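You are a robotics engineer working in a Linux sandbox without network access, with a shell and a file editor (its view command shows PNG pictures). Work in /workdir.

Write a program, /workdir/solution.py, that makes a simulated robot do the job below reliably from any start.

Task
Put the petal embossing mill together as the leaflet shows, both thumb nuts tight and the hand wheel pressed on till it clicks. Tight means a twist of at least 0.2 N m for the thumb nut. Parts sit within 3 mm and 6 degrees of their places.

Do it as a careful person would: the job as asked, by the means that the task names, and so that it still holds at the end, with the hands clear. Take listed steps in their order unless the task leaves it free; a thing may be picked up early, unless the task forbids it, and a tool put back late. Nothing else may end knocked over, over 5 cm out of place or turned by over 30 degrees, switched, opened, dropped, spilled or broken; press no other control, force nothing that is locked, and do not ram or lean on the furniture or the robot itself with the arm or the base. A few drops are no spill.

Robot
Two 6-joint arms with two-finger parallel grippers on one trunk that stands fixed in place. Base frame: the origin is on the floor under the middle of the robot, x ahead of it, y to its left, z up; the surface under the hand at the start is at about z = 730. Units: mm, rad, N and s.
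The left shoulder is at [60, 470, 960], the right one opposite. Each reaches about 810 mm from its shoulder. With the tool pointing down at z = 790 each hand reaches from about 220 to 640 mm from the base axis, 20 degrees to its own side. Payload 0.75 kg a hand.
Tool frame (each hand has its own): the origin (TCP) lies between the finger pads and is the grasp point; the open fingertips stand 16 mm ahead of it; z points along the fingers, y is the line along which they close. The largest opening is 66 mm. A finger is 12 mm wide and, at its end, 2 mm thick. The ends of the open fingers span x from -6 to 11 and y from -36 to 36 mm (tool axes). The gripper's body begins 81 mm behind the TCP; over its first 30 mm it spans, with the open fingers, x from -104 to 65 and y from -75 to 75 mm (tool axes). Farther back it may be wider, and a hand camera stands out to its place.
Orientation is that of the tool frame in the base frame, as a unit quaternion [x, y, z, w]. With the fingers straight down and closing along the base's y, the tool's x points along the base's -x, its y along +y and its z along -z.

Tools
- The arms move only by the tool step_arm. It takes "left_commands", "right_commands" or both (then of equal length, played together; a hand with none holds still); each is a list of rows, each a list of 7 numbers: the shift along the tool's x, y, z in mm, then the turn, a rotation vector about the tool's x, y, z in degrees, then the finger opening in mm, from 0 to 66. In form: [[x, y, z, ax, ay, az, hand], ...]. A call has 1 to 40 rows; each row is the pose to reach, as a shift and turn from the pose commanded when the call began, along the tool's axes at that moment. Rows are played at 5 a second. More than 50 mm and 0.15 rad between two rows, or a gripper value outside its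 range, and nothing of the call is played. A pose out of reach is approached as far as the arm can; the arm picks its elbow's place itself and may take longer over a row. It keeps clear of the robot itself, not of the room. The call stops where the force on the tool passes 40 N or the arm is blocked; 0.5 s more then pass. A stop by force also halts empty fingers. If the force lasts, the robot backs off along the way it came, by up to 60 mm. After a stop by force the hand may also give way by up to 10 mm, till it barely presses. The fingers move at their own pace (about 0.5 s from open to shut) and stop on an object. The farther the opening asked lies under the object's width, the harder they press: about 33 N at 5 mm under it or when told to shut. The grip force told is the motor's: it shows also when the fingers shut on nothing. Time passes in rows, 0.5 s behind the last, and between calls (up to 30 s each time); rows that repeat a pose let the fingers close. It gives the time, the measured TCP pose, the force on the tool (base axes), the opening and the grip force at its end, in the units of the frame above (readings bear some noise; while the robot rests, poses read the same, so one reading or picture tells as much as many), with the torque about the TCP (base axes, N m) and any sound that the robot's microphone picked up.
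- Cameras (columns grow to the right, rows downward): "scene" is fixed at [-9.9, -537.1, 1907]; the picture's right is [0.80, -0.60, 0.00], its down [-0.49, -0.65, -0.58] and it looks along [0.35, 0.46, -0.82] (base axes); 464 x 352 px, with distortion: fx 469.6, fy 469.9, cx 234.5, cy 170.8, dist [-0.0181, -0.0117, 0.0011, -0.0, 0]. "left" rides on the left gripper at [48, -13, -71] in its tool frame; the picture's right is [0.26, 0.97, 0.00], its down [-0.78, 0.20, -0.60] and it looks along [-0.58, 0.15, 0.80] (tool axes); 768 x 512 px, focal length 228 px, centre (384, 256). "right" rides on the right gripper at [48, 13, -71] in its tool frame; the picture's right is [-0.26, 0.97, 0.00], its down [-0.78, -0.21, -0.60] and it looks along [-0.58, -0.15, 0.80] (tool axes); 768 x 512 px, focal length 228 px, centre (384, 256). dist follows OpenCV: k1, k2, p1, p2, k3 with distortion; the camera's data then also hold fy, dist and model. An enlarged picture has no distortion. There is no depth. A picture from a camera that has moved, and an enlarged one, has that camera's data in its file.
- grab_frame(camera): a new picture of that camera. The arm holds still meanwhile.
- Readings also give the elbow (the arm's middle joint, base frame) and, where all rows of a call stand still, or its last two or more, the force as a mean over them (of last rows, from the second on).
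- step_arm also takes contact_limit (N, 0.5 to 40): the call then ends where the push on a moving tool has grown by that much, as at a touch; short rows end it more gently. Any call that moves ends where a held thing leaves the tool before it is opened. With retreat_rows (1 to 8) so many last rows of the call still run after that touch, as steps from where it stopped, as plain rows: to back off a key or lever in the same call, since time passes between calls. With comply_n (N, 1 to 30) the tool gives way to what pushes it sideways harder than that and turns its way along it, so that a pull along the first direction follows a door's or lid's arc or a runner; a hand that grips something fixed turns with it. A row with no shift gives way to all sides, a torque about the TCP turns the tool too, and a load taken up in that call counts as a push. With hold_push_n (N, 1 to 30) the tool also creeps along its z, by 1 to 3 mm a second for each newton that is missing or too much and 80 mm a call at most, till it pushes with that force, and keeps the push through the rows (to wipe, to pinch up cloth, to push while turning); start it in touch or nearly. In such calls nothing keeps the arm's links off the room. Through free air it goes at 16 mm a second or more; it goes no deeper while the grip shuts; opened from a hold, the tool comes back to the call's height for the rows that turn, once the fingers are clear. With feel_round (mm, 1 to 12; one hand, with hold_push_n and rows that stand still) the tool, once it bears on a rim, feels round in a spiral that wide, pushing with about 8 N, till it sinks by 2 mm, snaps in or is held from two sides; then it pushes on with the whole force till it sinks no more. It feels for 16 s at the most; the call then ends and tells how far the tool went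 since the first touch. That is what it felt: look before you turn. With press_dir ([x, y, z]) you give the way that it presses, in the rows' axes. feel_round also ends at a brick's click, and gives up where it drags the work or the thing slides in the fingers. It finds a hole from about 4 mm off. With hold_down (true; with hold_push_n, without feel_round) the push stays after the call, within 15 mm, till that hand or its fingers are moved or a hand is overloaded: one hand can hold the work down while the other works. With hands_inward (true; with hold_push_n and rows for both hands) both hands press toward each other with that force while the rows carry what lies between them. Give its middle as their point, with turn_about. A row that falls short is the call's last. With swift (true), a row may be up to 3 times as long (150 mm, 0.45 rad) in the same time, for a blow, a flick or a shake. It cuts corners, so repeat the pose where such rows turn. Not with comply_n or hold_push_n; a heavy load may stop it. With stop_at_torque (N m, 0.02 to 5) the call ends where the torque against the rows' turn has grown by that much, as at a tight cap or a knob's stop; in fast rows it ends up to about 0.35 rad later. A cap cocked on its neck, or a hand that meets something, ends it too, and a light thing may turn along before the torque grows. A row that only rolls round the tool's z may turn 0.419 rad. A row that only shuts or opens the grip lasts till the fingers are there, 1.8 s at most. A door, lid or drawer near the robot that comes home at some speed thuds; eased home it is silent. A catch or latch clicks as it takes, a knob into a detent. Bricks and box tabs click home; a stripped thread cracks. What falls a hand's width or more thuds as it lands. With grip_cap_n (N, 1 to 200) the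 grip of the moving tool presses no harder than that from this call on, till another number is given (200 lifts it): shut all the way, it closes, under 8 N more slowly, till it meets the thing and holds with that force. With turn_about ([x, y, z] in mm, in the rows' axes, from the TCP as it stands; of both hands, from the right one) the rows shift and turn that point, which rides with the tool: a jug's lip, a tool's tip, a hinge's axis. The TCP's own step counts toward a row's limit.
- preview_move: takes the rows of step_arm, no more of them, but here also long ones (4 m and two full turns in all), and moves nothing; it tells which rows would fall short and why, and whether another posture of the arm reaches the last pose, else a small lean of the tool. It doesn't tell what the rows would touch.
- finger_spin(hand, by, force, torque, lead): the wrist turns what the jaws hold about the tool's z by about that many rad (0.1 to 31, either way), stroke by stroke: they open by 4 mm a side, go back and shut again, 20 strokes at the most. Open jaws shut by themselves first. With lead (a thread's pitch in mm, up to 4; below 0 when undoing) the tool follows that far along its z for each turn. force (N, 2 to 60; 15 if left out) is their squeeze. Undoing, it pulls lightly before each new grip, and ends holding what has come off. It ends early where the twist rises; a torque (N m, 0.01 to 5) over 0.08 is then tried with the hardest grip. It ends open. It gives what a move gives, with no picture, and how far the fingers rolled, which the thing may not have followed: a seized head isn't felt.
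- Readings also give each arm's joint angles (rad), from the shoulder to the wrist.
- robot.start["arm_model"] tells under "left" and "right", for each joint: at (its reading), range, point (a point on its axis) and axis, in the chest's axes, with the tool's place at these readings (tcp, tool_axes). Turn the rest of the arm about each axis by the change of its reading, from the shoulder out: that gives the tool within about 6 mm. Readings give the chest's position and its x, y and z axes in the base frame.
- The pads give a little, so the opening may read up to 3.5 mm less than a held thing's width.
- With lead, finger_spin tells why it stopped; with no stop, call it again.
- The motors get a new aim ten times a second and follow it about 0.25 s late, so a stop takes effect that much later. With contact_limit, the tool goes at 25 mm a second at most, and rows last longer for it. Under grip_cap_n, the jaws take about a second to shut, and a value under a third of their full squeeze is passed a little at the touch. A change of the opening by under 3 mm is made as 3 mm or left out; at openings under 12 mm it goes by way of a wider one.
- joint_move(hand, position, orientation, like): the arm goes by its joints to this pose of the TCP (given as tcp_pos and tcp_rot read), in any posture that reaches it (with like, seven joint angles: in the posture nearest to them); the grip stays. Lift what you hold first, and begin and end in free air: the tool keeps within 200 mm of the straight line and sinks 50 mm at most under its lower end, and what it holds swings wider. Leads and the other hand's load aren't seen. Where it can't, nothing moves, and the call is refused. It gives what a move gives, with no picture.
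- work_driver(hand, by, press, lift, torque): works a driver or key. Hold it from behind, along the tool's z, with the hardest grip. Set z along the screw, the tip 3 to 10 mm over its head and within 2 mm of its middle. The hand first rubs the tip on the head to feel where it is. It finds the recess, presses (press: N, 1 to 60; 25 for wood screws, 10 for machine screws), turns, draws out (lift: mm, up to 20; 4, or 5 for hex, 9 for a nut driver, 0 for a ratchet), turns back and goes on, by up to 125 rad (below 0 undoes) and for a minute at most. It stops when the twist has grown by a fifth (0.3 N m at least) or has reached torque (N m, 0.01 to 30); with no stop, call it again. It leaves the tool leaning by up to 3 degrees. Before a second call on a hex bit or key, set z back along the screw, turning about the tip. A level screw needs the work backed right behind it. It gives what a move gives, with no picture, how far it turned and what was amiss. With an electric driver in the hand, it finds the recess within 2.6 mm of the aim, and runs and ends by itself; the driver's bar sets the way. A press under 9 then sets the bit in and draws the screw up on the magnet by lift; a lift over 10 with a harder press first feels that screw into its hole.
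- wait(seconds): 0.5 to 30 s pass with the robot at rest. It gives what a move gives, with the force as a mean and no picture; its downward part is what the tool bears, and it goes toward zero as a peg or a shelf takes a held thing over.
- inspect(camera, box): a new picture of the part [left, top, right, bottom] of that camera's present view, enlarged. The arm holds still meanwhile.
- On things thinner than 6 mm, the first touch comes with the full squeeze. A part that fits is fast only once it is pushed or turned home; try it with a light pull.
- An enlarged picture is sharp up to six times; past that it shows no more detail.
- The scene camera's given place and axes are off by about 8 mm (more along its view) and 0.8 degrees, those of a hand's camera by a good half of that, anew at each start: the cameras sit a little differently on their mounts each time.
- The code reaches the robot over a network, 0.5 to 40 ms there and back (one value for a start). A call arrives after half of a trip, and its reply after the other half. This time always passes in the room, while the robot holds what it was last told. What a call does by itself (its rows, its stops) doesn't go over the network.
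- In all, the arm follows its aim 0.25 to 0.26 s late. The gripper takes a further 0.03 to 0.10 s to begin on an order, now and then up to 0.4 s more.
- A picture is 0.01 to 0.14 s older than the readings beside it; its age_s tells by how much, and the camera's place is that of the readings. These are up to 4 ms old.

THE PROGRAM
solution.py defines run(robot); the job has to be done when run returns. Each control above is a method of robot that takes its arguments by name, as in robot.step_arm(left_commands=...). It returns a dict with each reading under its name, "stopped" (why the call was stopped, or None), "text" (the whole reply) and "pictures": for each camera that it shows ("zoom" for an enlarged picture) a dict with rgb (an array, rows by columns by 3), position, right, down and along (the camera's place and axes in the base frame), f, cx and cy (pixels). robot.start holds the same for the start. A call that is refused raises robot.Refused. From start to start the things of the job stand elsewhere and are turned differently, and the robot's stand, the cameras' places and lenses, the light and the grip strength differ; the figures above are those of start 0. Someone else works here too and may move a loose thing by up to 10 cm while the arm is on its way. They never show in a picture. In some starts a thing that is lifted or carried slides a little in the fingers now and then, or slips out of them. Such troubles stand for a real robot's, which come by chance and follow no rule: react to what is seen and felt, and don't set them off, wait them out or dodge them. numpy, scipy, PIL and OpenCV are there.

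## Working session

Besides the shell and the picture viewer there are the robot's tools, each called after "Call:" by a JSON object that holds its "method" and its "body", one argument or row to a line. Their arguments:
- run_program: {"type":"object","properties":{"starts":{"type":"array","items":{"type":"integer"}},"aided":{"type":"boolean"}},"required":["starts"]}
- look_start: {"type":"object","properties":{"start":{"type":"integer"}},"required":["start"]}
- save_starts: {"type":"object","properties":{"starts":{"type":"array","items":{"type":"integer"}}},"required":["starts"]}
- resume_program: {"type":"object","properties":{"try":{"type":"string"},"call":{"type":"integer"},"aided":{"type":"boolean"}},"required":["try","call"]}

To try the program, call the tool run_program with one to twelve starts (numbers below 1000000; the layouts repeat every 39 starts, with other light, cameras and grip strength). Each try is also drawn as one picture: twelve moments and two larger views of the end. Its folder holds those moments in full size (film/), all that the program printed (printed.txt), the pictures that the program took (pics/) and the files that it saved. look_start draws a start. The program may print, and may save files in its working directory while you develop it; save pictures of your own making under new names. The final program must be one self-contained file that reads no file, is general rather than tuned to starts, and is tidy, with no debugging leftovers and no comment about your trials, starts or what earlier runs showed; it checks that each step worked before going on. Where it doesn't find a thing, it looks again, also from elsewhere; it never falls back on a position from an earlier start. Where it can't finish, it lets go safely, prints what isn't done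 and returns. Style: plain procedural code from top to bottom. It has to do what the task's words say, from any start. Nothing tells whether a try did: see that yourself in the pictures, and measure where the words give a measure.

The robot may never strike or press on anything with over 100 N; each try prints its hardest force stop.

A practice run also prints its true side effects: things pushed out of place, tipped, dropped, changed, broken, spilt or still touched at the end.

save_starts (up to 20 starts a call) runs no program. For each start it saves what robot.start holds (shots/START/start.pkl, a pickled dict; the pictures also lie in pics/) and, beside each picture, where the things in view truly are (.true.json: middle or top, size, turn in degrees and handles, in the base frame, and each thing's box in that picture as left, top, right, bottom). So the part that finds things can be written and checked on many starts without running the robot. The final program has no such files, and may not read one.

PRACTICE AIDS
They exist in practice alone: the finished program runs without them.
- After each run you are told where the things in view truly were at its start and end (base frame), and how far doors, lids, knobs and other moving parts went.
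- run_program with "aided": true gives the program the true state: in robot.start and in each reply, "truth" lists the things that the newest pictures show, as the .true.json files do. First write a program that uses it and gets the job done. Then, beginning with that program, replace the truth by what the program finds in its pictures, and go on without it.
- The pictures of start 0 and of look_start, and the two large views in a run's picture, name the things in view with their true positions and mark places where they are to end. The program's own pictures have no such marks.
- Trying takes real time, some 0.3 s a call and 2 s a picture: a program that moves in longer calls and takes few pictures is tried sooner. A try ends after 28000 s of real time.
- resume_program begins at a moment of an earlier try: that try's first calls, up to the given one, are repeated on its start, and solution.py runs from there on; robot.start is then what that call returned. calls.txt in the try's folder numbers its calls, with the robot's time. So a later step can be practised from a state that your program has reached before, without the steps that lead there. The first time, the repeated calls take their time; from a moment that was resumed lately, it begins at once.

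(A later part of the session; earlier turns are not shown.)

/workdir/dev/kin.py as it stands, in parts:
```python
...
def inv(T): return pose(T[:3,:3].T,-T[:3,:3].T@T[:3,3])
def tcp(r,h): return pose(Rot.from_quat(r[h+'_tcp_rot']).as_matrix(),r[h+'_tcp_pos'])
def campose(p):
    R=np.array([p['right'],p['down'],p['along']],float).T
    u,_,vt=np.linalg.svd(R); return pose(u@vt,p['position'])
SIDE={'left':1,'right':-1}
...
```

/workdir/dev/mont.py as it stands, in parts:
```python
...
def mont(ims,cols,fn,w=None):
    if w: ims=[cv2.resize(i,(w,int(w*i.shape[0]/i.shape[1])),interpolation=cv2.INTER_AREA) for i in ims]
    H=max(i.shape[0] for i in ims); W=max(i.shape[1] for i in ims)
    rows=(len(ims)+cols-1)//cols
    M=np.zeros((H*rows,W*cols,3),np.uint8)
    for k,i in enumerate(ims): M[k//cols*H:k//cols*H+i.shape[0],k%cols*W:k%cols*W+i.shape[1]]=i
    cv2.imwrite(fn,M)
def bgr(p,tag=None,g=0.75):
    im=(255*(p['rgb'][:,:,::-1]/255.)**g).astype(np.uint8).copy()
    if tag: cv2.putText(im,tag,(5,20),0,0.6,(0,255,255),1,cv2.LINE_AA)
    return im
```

```bash
cd /workdir; cat dev/explore2.py dev/explore3.py dev/mont.py; cat shots/0/pics/000_scene.true.json | head -c 5000; ls shots/0/pics runs/004_start8
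```

```text
import pickle, cv2, time
def seven(q): return [q[0],q[1],0,q[2],q[3],q[4],q[5]]
def go(robot,h,T):
    q=ik(T,h)
    return robot.joint_move(hand=h,position=T[:3,3].tolist(),orientation=Rot.from_matrix(T[:3,:3]).as_quat().tolist(),like=[float(v) for v in seven(q)])
DATA=[]
def run(robot):
    def shot(h,tag,r,box=None):
        t=time.time()
        p=robot.grab_frame(camera=h)['pictures'][h] if box is None else robot.inspect(camera=h,box=box)['pictures']['zoom']
        DATA.append(dict(tag=tag,h=h,zoom=p,r={k:v for k,v in r.items() if k not in('pictures',)}))
        print(tag,r['time_s'],r[h+'_tcp_pos'],r[h+'_opening'],r[h+'_ft_force'],r[h+'_joint angles'],r['stopped'],round(time.time()-t,2))
    def step(h,rows,**k): return robot.step_arm(**{h+'_commands':rows},**k)
    r=go(robot,'right',pose(down(0),[330,-130,900]))
    r=go(robot,'left',pose(down(0),[330,200,900]))
    for h in ('left','right'):
        for o in (66,40,20,0):
            r=step(h,[[0,0,0,0,0,0,o]]*3); shot(h,f'finger_{o}',r)
            if o in(66,20): shot(h,f'fingerz_{o}',r,[234,156,534,356])
        r=step(h,[[0,0,0,0,0,0,50]]*3)
    r=go(robot,'right',pose(down(90,55),[300,-80,950]))
    for yaw in (0,-50,-90,-135):
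        r=go(robot,'left',pose(down(yaw),[300,70,930])); shot('right',f'other_{yaw}',r,[180,100,588,372])
    r=go(robot,'right',pose(down(0),[330,-230,950]))
    r=go(robot,'left',pose(down(0),[390,92,920]))
    B=[230,120,538,325]; shot('left','s0',r,B)
    for ax in (0,1,2):
        for d in (1,1,1,-1,-1,-1,-1):
            row=[0]*6+[50]; row[ax]=d
            r=step('left',[row]); shot('left',f'step_{ax}_{d}',r,B)
    for ax in (0,1):
        rows=[]
        for k in range(6):
            row=[0]*6+[50]; row[ax]=4*(-1)**k*(1-k/5); rows.append(row)
        r=step('left',rows); shot('left',f'dither_{ax}',r,B)
    r=go(robot,'left',pose(down(0),[410,135,900]))
    r=step('left',[[0,0,30,0,0,0,0],[0,0,60,0,0,0,0],[0,0,90,0,0,0,0]]); shot('left','pre',r)
    for k in range(8):
        r=step('left',[[0,-4,0,0,0,0,0],[0,-8,0,0,0,0,0],[0,-8,0,0,0,0,0]]); print(r['text'].replace('\n',' | ')[:300])
        if abs(r['left_ft_force'][1])>25: break
    shot('left','post',r)
    pickle.dump(DATA,open('data.pkl','wb'))
import pickle
def seven(q): return [q[0],q[1],0,q[2],q[3],q[4],q[5]]
CMD={}
def go(robot,h,T):
    q=ik(T,h); CMD[h]=T
    return robot.joint_move(hand=h,position=T[:3,3].tolist(),orientation=Rot.from_matrix(T[:3,:3]).as_quat().tolist(),like=[float(v) for v in seven(q)])
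DATA=[]
def run(robot):
    def log(tag,r):
        DATA.append(dict(tag=tag,cmd=dict(CMD),r={k:v for k,v in r.items() if k not in('pictures','text')}))
    def step(Q,n=1):
        k={}
        for h,q in Q.items():
            T=fk(q,h); E=inv(CMD[h])@T; CMD[h]=T
            k[h+'_commands']=[[*map(float,E[:3,3]),*map(float,Rot.from_matrix(E[:3,:3]).as_rotvec(degrees=True)),66]]*n
        return robot.step_arm(**k)
    for (x,y,z,yaw,tilt) in [(330,300,880,0,0),(440,120,930,0,0),(540,130,930,0,35)]:
        Q={}
        for h in SIDE:
            T=pose(down(yaw,tilt),[x,y*SIDE[h],z]); r=go(robot,h,T); Q[h]=ik(T,h)
        log('go',r)
        sg=np.array([1,1,-1,1,1,1.])
        for a in [-2,0.0,-.15,-.3,-.45,-.6,-.8,-1,-1.2,-1.5,-1.8,-2.1,-1.95,-1.8,-1.6,-1.4,-1.2,-1,-.7,-.4,0,.4]:
            r=step({h:Q[h]+np.radians(a)*sg for h in Q}); log(a,r)
        r=robot.wait(seconds=2); log('wait',r)
        for h in SIDE: r=go(robot,h,CMD[h])
        log('sync',r)
    pickle.dump(DATA,open('data.pkl','wb'))
import cv2,numpy as np
def mont(ims,cols,fn,w=None):
    if w: ims=[cv2.resize(i,(w,int(w*i.shape[0]/i.shape[1])),interpolation=cv2.INTER_AREA) for i in ims]
    H=max(i.shape[0] for i in ims); W=max(i.shape[1] for i in ims)
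    rows=(len(ims)+cols-1)//cols
    M=np.zeros((H*rows,W*cols,3),np.uint8)
    for k,i in enumerate(ims): M[k//cols*H:k//cols*H+i.shape[0],k%cols*W:k%cols*W+i.shape[1]]=i
    cv2.imwrite(fn,M)
def bgr(p,tag=None,g=0.75):
    im=(255*(p['rgb'][:,:,::-1]/255.)**g).astype(np.uint8).copy()
    if tag: cv2.putText(im,tag,(5,20),0,0.6,(0,255,255),1,cv2.LINE_AA)
    return im
{"time_s": 0.0, "things": [{"name": "rubber roller", "centre": [440.0, 310.0, 763.0], "size": [33.0, 33.0, 165.0], "yaw": 104.0, "tilt": 90, "foot_top_z": [746.0, 779.0], "box": [170, 111, 201, 145]}, {"name": "brass vein roller", "centre": [440.0, -260.0, 763.0], "size": [33.0, 33.0, 146.0], "yaw": -170.0, "tilt": 90, "foot_top_z": [746.0, 779.0], "box": [288, 241, 328, 285]}, {"name": "bearing block", "centre": [331.0, 202.0, 739.0], "size": [19.0, 28.0, 33.0], "yaw": -74.0, "tilt": 90, "foot_top_z": [730.0, 749.0], "box": [171, 165, 181, 177]}, {"name": "pressure block", "centre": [541.0, 391.0, 747.0], "size": [19.0, 28.0, 16.0], "yaw": -86.0, "tilt": 0, "foot_top_z": [739.0, 755.0], "box": [192, 97, 203, 107]}, {"name": "bearing block", "centre": [381.0, -34.0, 755.0], "size": [19.0, 28.0, 33.0], "yaw": 42.0, "tilt": 0, "foot_top_z": [739.0, 772.0]}, {"name": "pressure block", "centre": [642.0, -72.0, 747.0], "size": [19.0, 28.0, 16.0], "yaw": 106.0, "tilt": 0, "foot_top_z": [739.0, 755.0], "box": [309, 172, 320, 185]}, {"name": "bridge plate", "centre": [620.0, 300.0, 753.0], "size": [152.0, 56.0, 8.0], "yaw": -90.0, "tilt": 0, "foot_top_z": [749.0, 757.0], "box": [212, 88, 248, 123]}, {"name": "feed table", "centre": [394.0, 43.0, 761.0], "size": [58.0, 50.0, 44.0], "yaw": -158.0, "tilt": 0, "foot_top_z": [739.0, 783.0], "box": [211, 187, 218, 198]}, {"name": "thumb nut", "centre": [521.0, 307.0, 746.0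], "size": [27.0, 27.0, 15.0], "yaw": 137.0, "tilt": 0, "foot_top_z": [739.0, 754.0], "box": [203, 115, 210, 123]}, {"name": "thumb nut", "centre": [371.0, -276.0, 746.0], "size": [27.0, 27.0, 15.0], "yaw": -31.0, "tilt": 0, "foot_top_z": [739.0, 754.0], "box": [285, 279, 296, 290]}, {"name": "hand wheel", "centre": [600.0, -306.0, 773.0], "size": [55.0, 55.0, 32.0], "yaw": 90.0, "tilt": 92, "foot_top_z": [745.0, 801.0], "box": [357, 233, 376, 251]}, {"name": "mill frame", "centre": [546.0, 30.0, 806.0], "size": [152.0, 128.0, 135.0], "yaw": -90.0, "tilt": 0, "foot_top_z": [739.0, 874.0], "box": [245, 128, 300, 201]}, {"name": "purple craft board", "centre": [530.0, 30.0, 751.0], "size": [820.0, 340.0, 43.0], "yaw": -90.0, "tilt": 0, "foot_top_z": [730.0, 773.0], "box": [143, 75, 406, 321]}]}runs/004_start8:
calls.txt
data.pkl
film
film.png
pics
printed.txt
solution.py

shots/0/pics:
000_left.json
000_left.png
000_left.true.json
000_right.json
000_right.png
000_right.true.json
000_scene.json
000_scene.png
000_scene.true.json
```

View /workdir/start0/pics/000_scene.png

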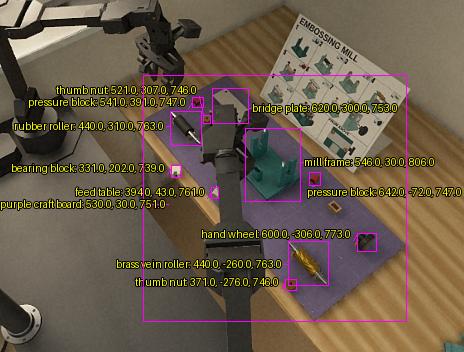

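View /workdir/start0/pics/000_left.png

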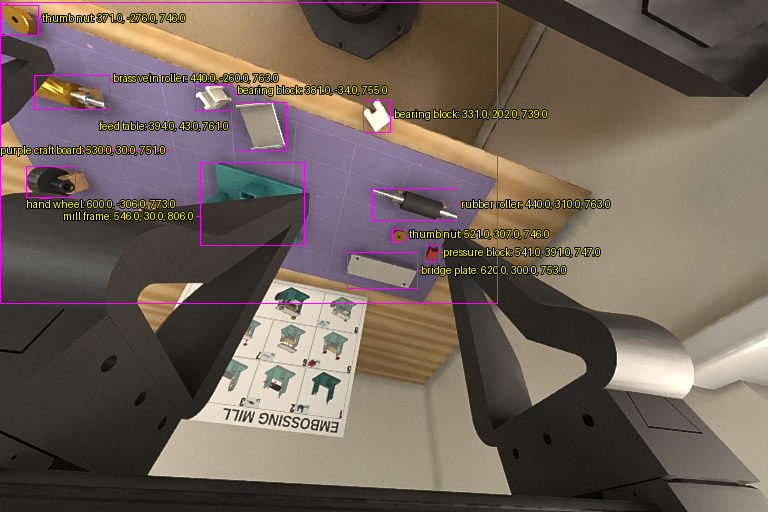

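```bash
cd /workdir; python -c "
import pickle,sys; sys.path.insert(0,'dev')
from mont import *
D=pickle.load(open('runs/003_start8/data.pkl','rb'))
print([(i,d['tag'],d['h']) for i,d in enumerate(D)])
mont([bgr(d['zoom'],str(i)+d['tag']) for i,d in enumerate(D)][:36],6,'/tmp/m.png',w=330)
"; cat dev/explore1.py; ls runs/002_start0/pics | head -50
```

```text
[(0, 'frame_left_180_45', 'left'), (1, 'frame_left_135_40', 'left'), (2, 'frame_left_90_35', 'left'), (3, 'frame_left_150_85', 'left'), (4, 'frame_left_100_65', 'left'), (5, 'rubber_left_138_85', 'left'), (6, 'rubber_left_48_45', 'left'), (7, 'rubber_left_228_45', 'left'), (8, 'rubber_left_138_40', 'left'), (9, 'bridge_left_180_85', 'left'), (10, 'bridge_left_180_40', 'left'), (11, 'bridge_left_90_40', 'left'), (12, 'bearing_left_180_85', 'left'), (13, 'bearing_left_149_40', 'left'), (14, 'bearing_left_239_45', 'left'), (15, 'bearing_left_100_45', 'left'), (16, 'press_left_90_85', 'left'), (17, 'press_left_96_40', 'left'), (18, 'press_left_186_45', 'left'), (19, 'frame_right_-135_40', 'right'), (20, 'frame_right_-90_35', 'right'), (21, 'frame_right_-100_65', 'right'), (22, 'frame_right_-45_55', 'right'), (23, 'nut_right_-90_85', 'right'), (24, 'nut_right_-110_40', 'right'), (25, 'feed_right_-90_85', 'right'), (26, 'feed_right_-171_40', 'right'), (27, 'feed_right_-81_30', 'right'), (28, 'feed_right_-130_35', 'right'), (29, 'wheel_right_-90_85', 'right'), (30, 'wheel_right_180_35', 'right'), (31, 'wheel_right_-90_35', 'right'), (32, 'wheel_right_90_45', 'right'), (33, 'wheel_right_135_40', 'right'), (34, 'brass_right_180_85', 'right'), (35, 'brass_right_-90_45', 'right'), (36, 'brass_right_90_45', 'right')]
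import pickle, cv2
def seven(q): return [q[0],q[1],0,q[2],q[3],q[4],q[5]]
def go(robot,h,T):
    q=ik(T,h)
    return robot.joint_move(hand=h,position=T[:3,3].tolist(),orientation=Rot.from_matrix(T[:3,:3]).as_quat().tolist(),like=[float(v) for v in seven(q)])
def view_pose(h,target,az,el,dist,up=12):
    # camera placed at azimuth az, elevation el from target
    best=None
    d=-np.array([np.cos(np.radians(el))*np.cos(np.radians(az)),np.cos(np.radians(el))*np.sin(np.radians(az)),np.sin(np.radians(el))])
    c=np.array(target)-dist*d
    for roll in range(0,360,10):
        x=unit(np.cross(d,[0,0,1.])); y=np.cross(d,x)
        R=np.c_[x,y,d]@rv([0,0,np.radians(roll)])@rv([-np.radians(up),0,0])
        T=pose(R,c)@inv(MOUNT[h]); q=ik(T,h)
        if q is None or q[2]<0.4: continue
        pts=np.array([[0,36,16],[0,-36,16],[-50,75,-81],[-50,-75,-81],[65,75,-81],[65,-75,-81],[0,0,-200]])@T[:3,:3].T+T[:3,3]
        if pts[:,2].min()<800: continue
        cost=abs(q[3])+0.5*abs(q[5])+abs(q[4]-1.3)+2*(1+T[2,2])
        if best is None or cost<best[0]: best=(cost,T)
    return None if best is None else best[1]
DATA=[]
def shot(robot,h,target,size,tag):
    r=robot.grab_frame(camera=h); p=r['pictures'][h]
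    C=campose(p); x=inv(C)@np.r_[target,1]; u=384+p['f']*x[0]/x[2]; v=256+p['f']*x[1]/x[2]
    w=max(64,size*p['f']/x[2]*0.75)
    box=[int(max(0,u-w)),int(max(0,v-w/1.5)),int(min(768,u+w)),int(min(512,v+w/1.5))]
    z=robot.inspect(camera=h,box=box)
    DATA.append(dict(tag=tag,h=h,full=p,zoom=z['pictures']['zoom'],box=box))
    print(tag,box,z['pictures']['zoom']['f'])
def run(robot):
    F=[396,30,815]
    L=[('left','frame',F,230,[(180,45,260),(135,40,260),(90,35,260),(150,85,260),(100,65,230)]),
       ('left','rubber',[290,311,763],150,[(138,85,200),(48,45,200),(228,45,200),(138,40,220)]),
       ('left','bridge',[470,300,753],160,[(180,85,200),(180,40,220),(90,40,220)]),
       ('left','bearing',[541,289,755],50,[(180,85,170),(149,40,190),(239,45,190),(100,45,190)]),
       ('left','press',[330,137,747],50,[(90,85,170),(96,40,190),(186,45,190)]),
       ('left','park',None,0,[]),
       ('right','frame',F,230,[(-135,40,260),(-90,35,260),(-100,65,230),(-45,55,260)]),
       ('right','nut',[296,44,746],50,[(-90,85,170),(-110,40,190)]),
       ('right','feed',[487,-94,761],90,[(-90,85,190),(-171,40,190),(-81,30,190),(-130,35,190)]),
       ('right','wheel',[450,-306,773],90,[(-90,85,190),(180,35,190),(-90,35,190),(90,45,190),(135,40,190)]),
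       ('right','brass',[290,-260,763],150,[(180,85,200),(-90,45,200),(90,45,200),(180,45,220)])]
    r=go(robot,'right',pose(down(20),[300,-330,1000]))
    for h,name,c,size,views in L:
        if c is None:
            go(robot,h,pose(down(-20),[300,400,1000])); continue
        for az,el,dist in views:
            T=view_pose(h,c,az,el,dist)
            if T is None: print('no pose',name,az,el); continue
            try:
                A=tcp(r,h)
                if np.linalg.norm(A[:3,3]-T[:3,3])>30:
                    for X in (A,T):
                        Y=X.copy(); Y[2,3]=max(Y[2,3],960)
                        if ik(Y,h) is not None: r=go(robot,h,Y)
                r=go(robot,h,T)
            except robot.Refused as e:
                print('refused',name,az,el,e); continue
            E=inv(T)@tcp(r,h)
            print(name,az,el,r['stopped'],'t',r['time_s'],np.round(tcp(r,h)[:3,3]-T[:3,3],1),np.round(Rot.from_matrix(E[:3,:3]).as_rotvec(degrees=True),1))
            shot(robot,h,c,size,f'{name}_{h}_{az}_{el}')
    pickle.dump(DATA,open('data.pkl','wb'))
000_left.json
000_left.png
000_right.json
000_right.png
000_scene.json
000_scene.png
001_zoom.json
001_zoom.png
002_zoom.json
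002_zoom.png
003_zoom.json
003_zoom.png
004_zoom.json
004_zoom.png
005_zoom.json
005_zoom.png
006_zoom.json
006_zoom.png
007_zoom.json
007_zoom.png
008_zoom.json
008_zoom.png
```

View /tmp/m.png

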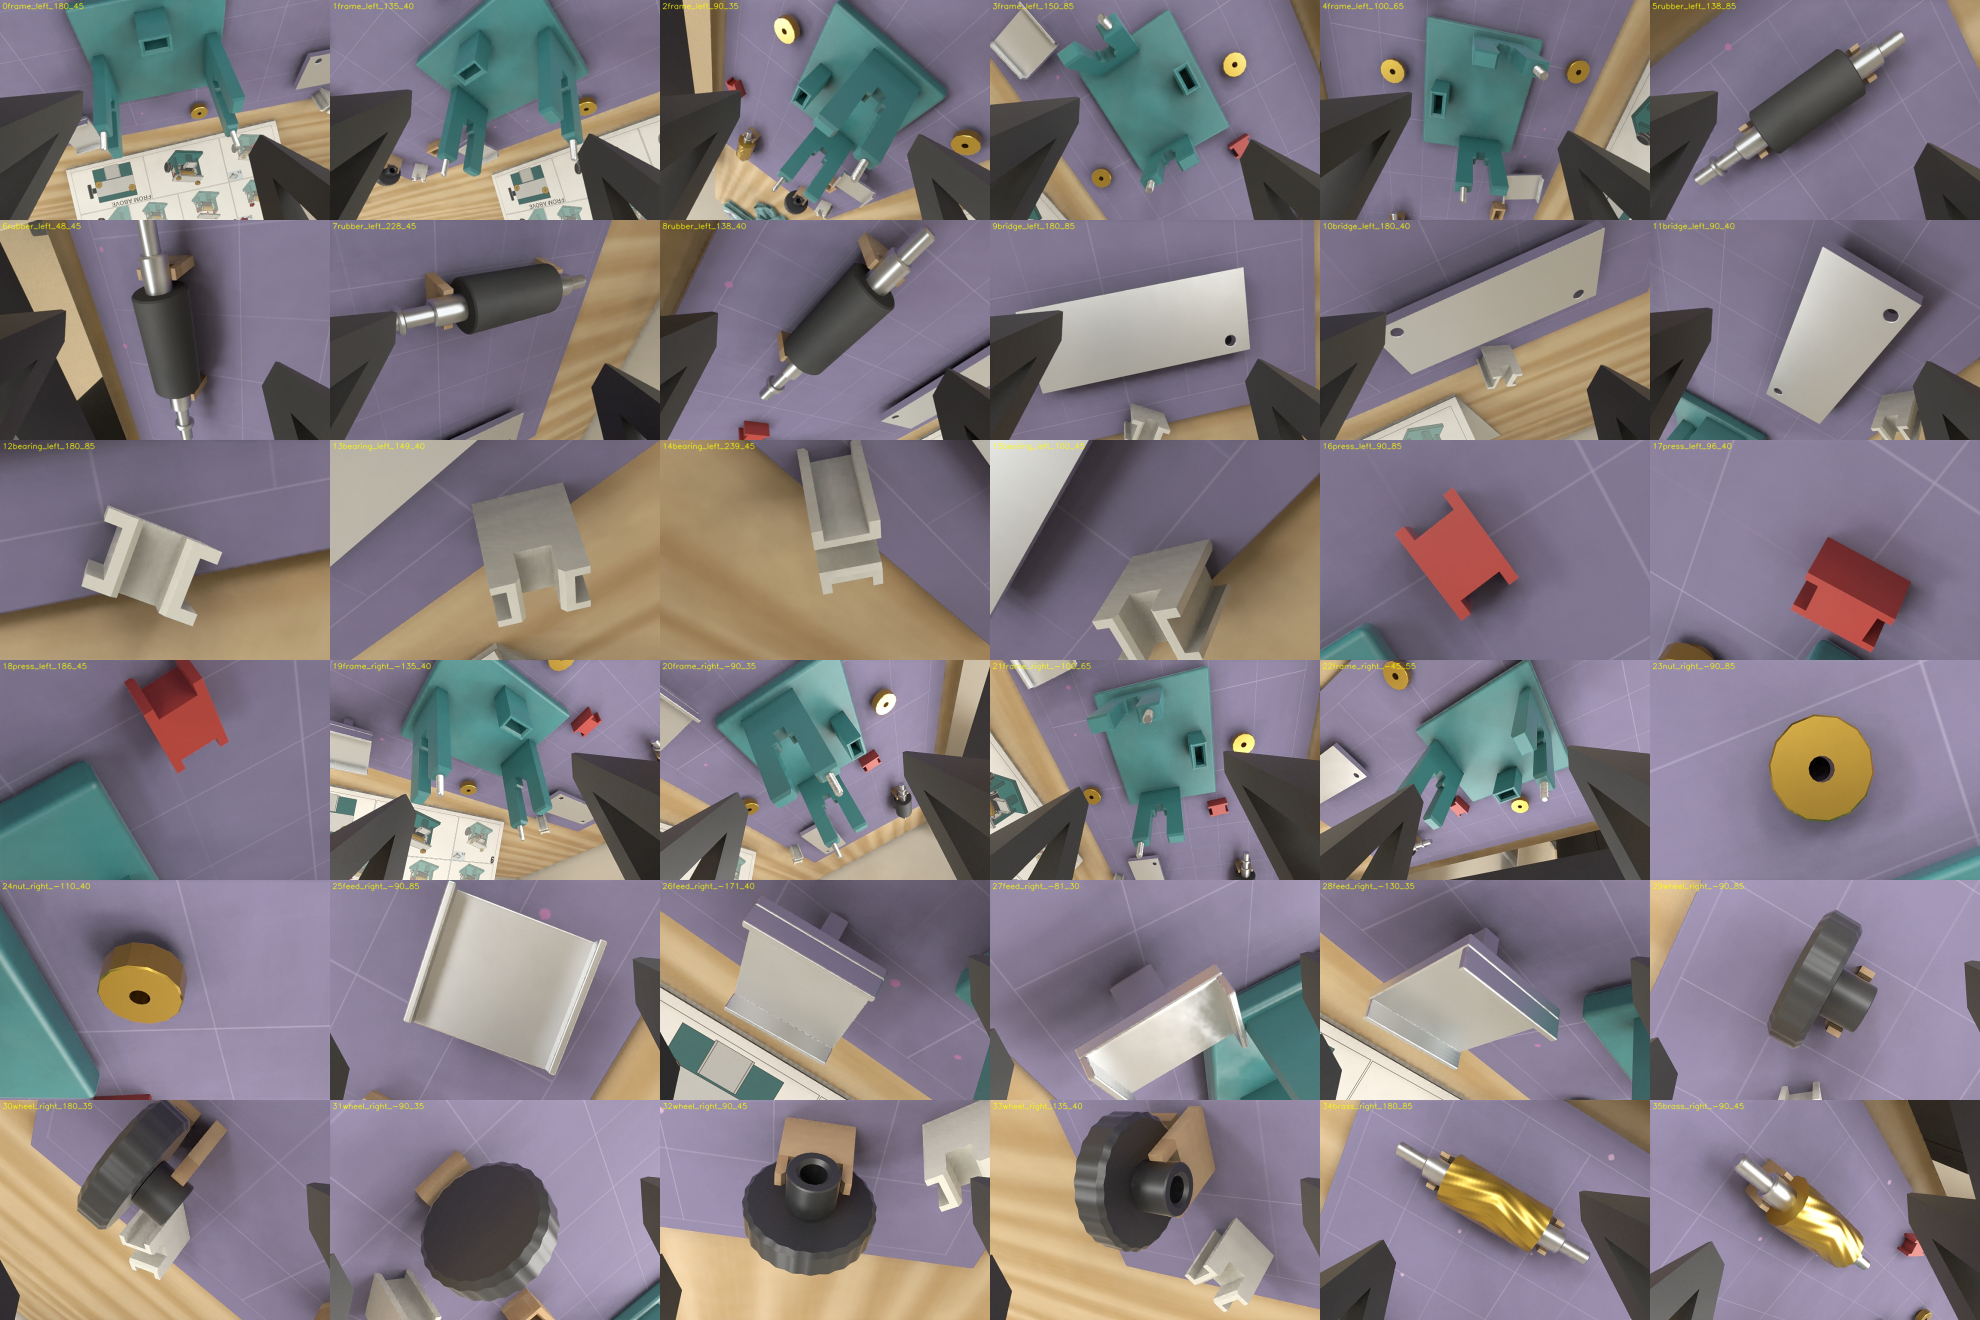

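```bash
cd /workdir; python -c "
import pickle,sys; sys.path.insert(0,'dev')
from mont import *
D=pickle.load(open('runs/004_start8/data.pkl','rb'))
O=[d for d in D if d['tag'].startswith('other')]
mont([bgr(d['zoom'],d['tag'],0.5) for d in O],2,'/tmp/m.png')
print(O[0]['r']); print({k:v for k,v in O[0]['zoom'].items() if k!='rgb'})
S=pickle.load(open('shots/0/start.pkl','rb')); print(S.keys()); print(S['arm_model'])
"
```

```text
{'stopped': None, 'text': 'time_s: 19.9\nleft_tcp_pos: [299.5, 74.2, 923.2]\nleft_tcp_rot: [-0.001, 1.0, 0.005, -0.004]\nleft_ft_force: [-8.2, 15.0, -2.3]\nleft_wrist_torque: [-0.21, -0.21, -0.05]\nleft_opening: 49.6\nleft_finger_force: 0.0\nleft_joint angles: [1.026, 0.424, 0.0, 1.436, 0.002, 1.295, 1.026]\nleft_elbow: [152.0, 318.0, 1209.0]\nright_tcp_pos: [298.1, -80.0, 934.0]\nright_tcp_rot: [-0.63, 0.634, 0.327, 0.308]\nright_ft_force: [9.9, 8.6, -3.9]\nright_wrist_torque: [0.07, 0.13, 0.24]\nright_opening: 49.6\nright_finger_force: 0.0\nright_joint angles: [0.757, 0.155, 0.0, 2.117, 1.389, 0.654, -1.899]\nright_elbow: [137.2, -398.0, 1247.0]\nchest position: [-0.1, 0.1, 960.0]\nchest axes: [[1.0, 0.0, 0.0], [0.0, 1.0, 0.0], [0.0, 0.0, 1.0]]', 'time_s': 19.9, 'left_tcp_pos': [299.5, 74.2, 923.2], 'left_tcp_rot': [-0.001, 1.0, 0.005, -0.004], 'left_ft_force': [-8.2, 15.0, -2.3], 'left_wrist_torque': [-0.21, -0.21, -0.05], 'left_opening': 49.6, 'left_finger_force': 0.0, 'left_joint angles': [1.026, 0.424, 0.0, 1.436, 0.002, 1.295, 1.026], 'left_elbow': [152.0, 318.0, 1209.0], 'right_tcp_pos': [298.1, -80.0, 934.0], 'right_tcp_rot': [-0.63, 0.634, 0.327, 0.308], 'right_ft_force': [9.9, 8.6, -3.9], 'right_wrist_torque': [0.07, 0.13, 0.24], 'right_opening': 49.6, 'right_finger_force': 0.0, 'right_joint angles': [0.757, 0.155, 0.0, 2.117, 1.389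, 0.654, -1.899], 'right_elbow': [137.2, -398.0, 1247.0], 'chest position': [-0.1, 0.1, 960.0], 'chest axes': [[1.0, 0.0, 0.0], [0.0, 1.0, 0.0], [0.0, 0.0, 1.0]]}
{'position': array([ 286.4, -164.8,  937.6]), 'right': array([-0.9619,  0.1469,  0.2306]), 'down': array([ 0.2311, -0.014 ,  0.9728]), 'along': array([ 0.1462,  0.989 , -0.0206]), 'f': 428.6, 'cx': 384.0, 'cy': 293.6, 'age_s': 0.024}
dict_keys(['stopped', 'text', 'time_s', 'left_tcp_pos', 'left_tcp_rot', 'left_ft_force', 'left_wrist_torque', 'left_opening', 'left_finger_force', 'left_joint angles', 'left_elbow', 'right_tcp_pos', 'right_tcp_rot', 'right_ft_force', 'right_wrist_torque', 'right_opening', 'right_finger_force', 'right_joint angles', 'right_elbow', 'chest position', 'chest axes', 'pictures', 'arm_model'])
{'left': {'at': [0.69342, 0.07645, 0.0, 1.4111, -0.0014, 1.66696, 0.69202], 'range': [[-3.05433, 3.05433], [-1.81514, 1.22173], [0.0, 0.0], [0.03491, 3.10669], [-3.05433, 3.05433], [-1.8326, 2.19911], [-3.05433, 3.05433]], 'point': [[60.0, 470.0, -48.0], [60.0, 470.0, 0.0], [60.0, 470.0, 0.0], [123.3, 417.4, 294.6], [276.6, 290.0, 311.2], [353.2, 226.3, 319.5], [352.3, 227.3, 214.8]], 'axis': [[0.0, 0.0, -1.0], [0.6392, 0.7691, 0.0], [0.0, 0.0, 0.0], [0.6392, 0.7691, 0.0], [-0.7664, 0.6369, -0.0832], [0.6391, 0.7691, 0.0013], [0.0091, -0.0093, 0.9999]], 'slides': [False, False, False, False, False, False, False], 'tcp': [351.5, 228.2, 119.8], 'tool_axes': [[-1.0, 0.0004, 0.0083], [0.0005, 1.0, 0.0093], [-0.0083, 0.0093, -0.9999]]}, 'right': {'at': [0.98088, 0.6552, 0.0, 0.80948, 0.0, 1.69262, 0.97843], 'range': [[-3.05433, 3.05433], [-1.81514, 1.22173], [0.0, 0.0], [0.03491, 3.10669], [-3.05433, 3.05433], [-1.8326, 2.19911], [-3.05433, 3.05433]], 'point': [[60.0, -470.0, -48.1], [60.0, -470.0, 0.0],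 [60.0, -470.0, 0.0], [188.0, -278.9, 201.6], [298.6, -113.6, 222.8], [353.9, -31.0, 233.4], [353.0, -32.4, 128.7]], 'axis': [[0.0, 0.0, 1.0], [-0.8309, 0.5564, 0.0], [0.0, 0.0, 0.0], [-0.8309, 0.5564, 0.0], [0.5532, 0.8263, 0.106], [-0.8309, 0.5564, 0.0], [-0.0087, -0.013, -0.9999]], 'slides': [False, False, False, False, False, False, False], 'tcp': [352.3, -33.6, 33.7], 'tool_axes': [[-1.0, -0.0016, 0.008], [-0.0017, 0.9999, -0.013], [-0.0079, -0.013, -0.9999]]}}
```

View /tmp/m.png

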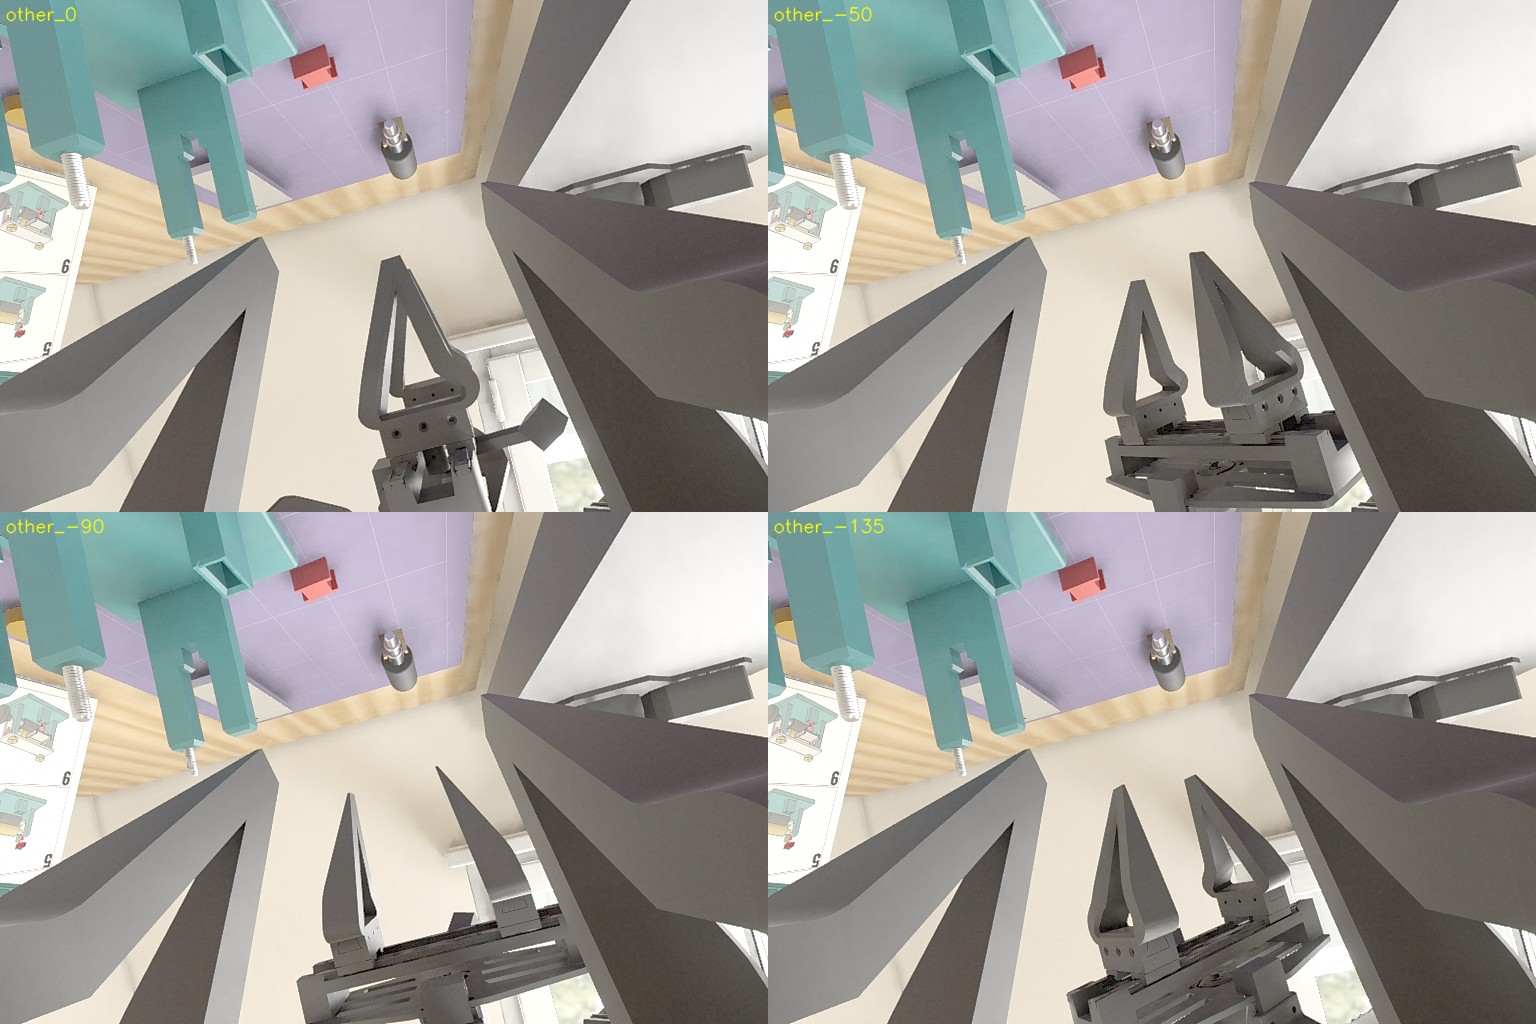

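```bash
cd /workdir; cat dev/ba0.py; head -c 2500 runs/003_start8/printed.txt; python - <<'E'
import pickle,json,sys; sys.path.insert(0,'dev')
from kin import *
p,Ts=pickle.load(open('/tmp/T2.pkl','rb')); print({k:round(float(v),2) for k,v in p.items()}); print(len(Ts))
for t in json.load(open('shots/8/pics/000_scene.true.json'))['things']: print(t['name'],t['centre'],t['yaw'],t['tilt'])
for s in range(0,20,3):
    S=pickle.load(open(f'shots/{s}/start.pkl','rb'))
    for h in SIDE:
        M=inv(tcp(S,h))@campose(S['pictures'][h]); print(s,h,M[:3,3].round(1),Rot.from_matrix(M[:3,:3]).as_rotvec(degrees=True).round(1),S['pictures'][h]['f'],S[h+'_tcp_pos'],S['arm_model'][h]['point'][1],S['chest position'])
E
```

```text
import sys; sys.path.insert(0,'dev')
from fit import *; from mont import *
import pickle
from scipy.optimize import least_squares
D=[d for d in pickle.load(open('runs/003_start8/data.pkl','rb')) if d['tag'].startswith('frame')]
# hand-read points in montage coordinates (2 columns of 768x512)
obs={'studL':{0:(553,337),1:(1336,372),2:(452,929),3:(1139,952),4:(521,1200),5:(1216,1441),6:(419,1993)},
'studR':{0:(241,346),1:(1032,407),2:(265,953),3:(1028,554),4:(333,1491),5:(1024,1337),6:(419,1846),7:(1135,1674)},
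'baseFL':{3:(1184,534)},
'sockFL':{0:(399,82),1:(1111,133),3:(1225,656)},
'cheekL_front_in_foot':{0:(479,78),1:(1252,78),5:(1229,1207)},
'cheekL_front_out_foot':{0:(504,74),1:(1279,61),2:(499,624),5:(1246,1210)},
'cheekL_back_out_foot':{2:(606,719),4:(466,1122)},
'cheekR_front_in_foot':{0:(242,127),1:(1068,199),5:(1043,1100)},
'cheekR_front_out_foot':{0:(217,130),1:(1052,206),5:(1017,1084),6:(307,1600)},
'cheekR_back_in_foot':{1:(1136,256)},
'cheekR_back_out_foot':{6:(189,1680)},
}
for k,o in obs.items():
    if len(o)<2: continue
    A=np.zeros((3,3)); b=np.zeros(3)
    for j,(u,v) in o.items():
        V=view(D[j]['zoom']); u-=768*(j%2); v-=512*(j//2)
        d=unit(V['C'][:3,:3]@np.r_[(np.array([u,v])-V['c'])/V['f'],1]); M=np.eye(3)-np.outer(d,d); A+=M; b+=M@V['C'][:3,3]
    print(k,np.round(np.linalg.solve(A,b)-[380,30,739],1))
def pts(p):
    xc,w,yo,t,zb,xs,zs=p
    return dict(studL=[xc+xs,yo-t/2,zs],studR=[xc-xs,-yo+t/2,zs],baseFL=[-48,76,zb],
     cheekL_front_in_foot=[xc-w,yo-t,zb],cheekL_front_out_foot=[xc-w,yo,zb],cheekL_back_out_foot=[xc+w,yo,zb],
     cheekR_front_in_foot=[xc-w,-yo+t,zb],cheekR_front_out_foot=[xc-w,-yo,zb],cheekR_back_in_foot=[xc+w,-yo+t,zb],cheekR_back_out_foot=[xc+w,-yo,zb])
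Vs=[view(d['zoom']) for d in D]; W=pose(np.eye(3),[380,30,739])
p0=np.array([30,28,68,12,12,19,134])
def Ts(z): return [inv(V['C'])@bump(W,z[7+6*j:13+6*j],W[:3,3]+[20,0,70]) for j,V in enumerate(Vs)]
def res(z):
    P=pts(z[:7]); r=[]; T=Ts(z)
    for k,o in obs.items():
        if k not in P: continue
        for j,(u,v) in o.items():
            r+=list((project(Vs[j],move(T[j],[P[k]]))[0]-[u-768*(j%2),v-512*(j//2)])/2)
    return np.r_[r,(z[:7]-p0)/[5,5,5,2,2,5,1],z[7:]/np.tile([6,6,6,.05,.05,.05],len(Vs))]
s=least_squares(res,np.r_[p0,np.zeros(6*len(Vs))],loss='soft_l1')
print(s.x[:7].round(1)); print((s.x[7:].reshape(-1,6)*[1,1,1,57.3,57.3,57.3]).round(1)); print(s.fun[:70].round(1))
for d in D: print({k:v for k,v in d['zoom'].items() if k in('f','cx','cy')},d['box'],d['zoom']['position'],d['full']['position'])
pickle.dump(Ts(s.x),open('/tmp/T0.pkl','wb'))
frame 180 45 None t 4.4 [ 0.1  0.9 -1.8] [-0.1  0.6  0. ]
frame_left_180_45 [228, 106, 537, 312] 565.9
frame 135 40 None t 7.4 [-1.2  0.2 -2.2] [-0.1  0.6  0. ]
frame_left_135_40 [229, 107, 538, 313] 565.9
frame 90 35 None t 10.6 [-0.8 -0.3 -0.5] [ 0.4  0.5 -0.1]
frame_left_90_35 [230, 107, 538, 312] 567.7
frame 150 85 None t 14.7 [-1.1  3.7 -8.2] [-0.9 -0.  -0.3]
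frame_left_150_85 [219, 97, 538, 310] 547.3
frame 100 65 None t 18.5 [ 0.6  1.4 -2.8] [ 0.6  0.2 -0.4]
frame_left_100_65 [208, 93, 559, 327] 498.2
rubber 138 85 None t 21.9 [ 0.1 -0.2  1.1] [-0.1  0.1  0. ]
rubber_left_138_85 [252, 119, 513, 293] 670.0
rubber 48 45 None t 25.9 [ 0.4 -0.4  1. ] [ 0.3  0.2 -0.1]
rubber_left_48_45 [254, 120, 514, 294] 670.0
rubber 228 45 None t 30.8 [ 0.2 -0.3  0.7] [0.1 0.2 0.1]
rubber_left_228_45 [253, 118, 515, 293] 666.1
rubber 138 40 None t 35.1 [ 1.  -0.   1.9] [-0.2 -0.2  0. ]
rubber_left_138_40 [264, 125, 502, 283] 734.7
bridge 180 85 None t 39.9 [-0.6 -0.6 -0.7] [ 0.   0.4 -0.1]
bridge_left_180_85 [244, 114, 524, 301] 623.4
bridge 180 40 None t 43.8 [0.9 0.4 0.9] [-0.3  0.  -0.3]
bridge_left_180_40 [255, 120, 509, 290] 685.7
bridge 90 40 None t 48.1 [-0.6 -0.2 -0.2] [0.5 0.2 0. ]
bridge_left_90_40 [258, 123, 512, 293] 685.7
bearing 180 85 None t 50.9 [-2.9  2.1 -7.1] [0.3 0.8 0.3]
bearing_left_180_85 [317, 171, 445, 256] 1366.1
bearing 149 40 None t 54.2 [-0.5 -0.7  0.1] [ 0.2  0.2 -0.2]
bearing_left_149_40 [321, 164, 449, 250] 1355.5
bearing 239 45 None t 58.6 [-0.3  1.1 -1.6] [-0.4  0.3  0.3]
bearing_left_239_45 [319, 165, 447, 250] 1366.1
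bearing 100 45 None t 63.2 [-1.  -0.5 -1.1] [ 0.3  0.4 -0.1]
bearing_left_100_45 [320, 166, 448, 252] 1355.5
press 90 85 None t 66.9 [ 0.5  1.2 -0.3] [ 0.4  0.2 -0.5]
press_left_90_85 [318, 164, 446, 250] 1355.5
press 96 40 None t 70.7 [ 0.3 -0.3  1. ] [0.2 0.  0.2]
press_left_96_40 [320, 163, 448, 248] 1366.1
press 186 45 None t 75.0 [ 0.4  1.  -0. ] [-0.2  0.3 -0.1]
press_left_186_45 [318, 164, 446, 250] 1355.5
frame -135 40 None t 79.7 [ 0.6 -1.   0.3] [0.1 0.3 0.1]
frame_right_-135_40 [231, 105, 539, 310] 567.7
frame -90 35 None t 82.9 [-1.   0.  -0.5] [-0.1  0.4 -0.2]
frame_right_-90_35 [229, 106, 538, 312] 565.9
frame -100 65 None t 86.1 [ 0.4 -1.3 -4.8] [-0.4  0.6 -0.2]
frame_right_-100_65 [206, 94, 560, 330] 494.0
frame -45 55 None t 89.4 [ -1.9  -0.8 -22.5] [-2.3 -1.4  0.7]
frame_right_-45_55 [208, 106, 539, 326] 528.3
nut -90 85 None t 94.4 [ 0.7 -1.9 -2.6] [0.6 0.2 0.4]
nut_right_-90_85 [322, 162, 450, 247] 1{'bx0': -78.0, 'bx1': 49.96, 'zb': 13.67, 'br': 2.59, 'yi': 56.2, 'yo': 68.2, 'w': 27.98, 'z1': 50.89, 's1': 5.39, 'z2': 62.47, 'c1z': 0.21, 'c1x': 2.73, 's2': 10.04, 'zt': 114.09, 'cz': 3.12, 'cx': 1.95, 'cy': 1.43, 'rs': 2.88, 'zs': 132.94, 'xs': 19.02, 'kx0': -64.57, 'kx1': -47.88, 'ky': 14.45, 'kt': 4.06, 'kr': 0.17, 'kd': 2.16, 'kz': 57.94}
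9
rubber roller [290.0, 311.0, 763.0] 138.0 90
brass vein roller [290.0, -260.0, 763.0] -180.0 90
bearing block [541.0, 289.0, 755.0] 149.0 0
pressure block [330.0, 137.0, 747.0] -84.0 0
bearing block [509.0, -287.0, 755.0] -52.0 0
pressure block [241.0, -120.0, 747.0] 28.0 0
bridge plate [470.0, 300.0, 753.0] -90.0 0
feed table [487.0, -94.0, 761.0] -171.0 0
thumb nut [296.0, 44.0, 746.0] 155.0 0
thumb nut [513.0, 81.0, 746.0] 58.0 0
hand wheel [450.0, -306.0, 773.0] 90.0 92
mill frame [396.0, 30.0, 806.0] -90.0 0
purple craft board [380.0, 30.0, 751.0] -90.0 0
embossing mill leaflet [711.0, 29.0, 863.0] -85.0 0
0 left [ 47.7 -12.7 -70.8] [-31.2 -23.9  72.5] 227.7 [351.5, 228.1, 1079.9] [60.0, 470.0, 0.0] [-0.0, -0.1, 960.2]
0 right [ 47.9  13.6 -70.5] [-25.7 -33.5 100.8] 227.7 [352.6, -33.6, 993.7] [60.0, -470.0, 0.0] [-0.0, -0.1, 960.2]
3 left [ 47.9 -12.3 -71.1] [-31.1 -23.8  72.5] 227.7 [334.5, 115.5, 1010.1] [60.0, 470.0, 0.0] [-0.1, 0.0, 960.1]
3 right [ 48.5  13.  -70.3] [-25.6 -33.4 100.8] 227.7 [271.4, -101.7, 1062.4] [60.0, -470.0, 0.0] [-0.1, 0.0, 960.1]
6 left [ 47.6 -12.9 -71. ] [-31.3 -23.8  72.3] 227.7 [375.2, 184.7, 1010.2] [60.0, 470.0, 0.0] [0.0, -0.0, 960.2]
6 right [ 47.5  13.4 -70.8] [-25.7 -33.4 100.7] 227.7 [395.5, -135.2, 968.8] [60.0, -470.0, 0.0] [0.0, -0.0, 960.2]
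9 left [ 48.2 -12.3 -71. ] [-31.1 -24.   72.3] 227.7 [325.6, 303.5, 1077.2] [60.0, 470.0, 0.0] [0.1, -0.0, 959.9]
9 right [ 48.3  13.2 -70.8] [-25.6 -33.4 100.8] 227.7 [287.0, -36.6, 1057.8] [60.0, -470.0, 0.0] [0.1, -0.0, 959.9]
12 left [ 47.6 -13.3 -71.1] [-31.1 -23.9  72.4] 227.7 [402.1, 318.0, 1044.5] [60.0, 470.0, 0.0] [0.1, -0.0, 960.0]
12 right [ 47.1  12.6 -70.4] [-25.6 -33.4 100.7] 227.7 [286.3, -44.7, 1048.4] [60.0, -470.0, 0.0] [0.1, -0.0, 960.0]
15 left [ 48.2 -12.8 -70.8] [-31.2 -23.9  72.4] 227.7 [379.1, 257.1, 1012.7] [60.0, 470.0, 0.0] [-0.1, 0.1, 960.2]
15 right [ 48.3  12.  -70.5] [-25.6 -33.3 100.8] 227.7 [341.0, -94.9, 1030.0] [60.0, -470.0, 0.0] [-0.1, 0.1, 960.2]
18 left [ 47.5 -12.9 -71.1] [-31.1 -24.   72.5] 227.7 [413.0, 285.6, 1045.6] [60.0, 470.0, 0.0] [0.0, -0.0, 959.8]
18 right [ 47.2  12.8 -70.8] [-25.7 -33.4 100.8] 227.7 [349.3, -55.3, 1002.7] [60.0, -470.0, 0.0] [0.0, -0.0, 959.8]
```

```bash
cd /workdir; python - <<'E'
import pickle,sys; sys.path.insert(0,'dev')
from mont import *
ims=[]
for s in range(20):
    S=pickle.load(open(f'shots/{s}/start.pkl','rb'))
    ims.append(bgr(S['pictures']['left'],str(s),1)[:340])
mont(ims,4,'/tmp/m.png',w=490)
E
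```

```text
(no output)
```

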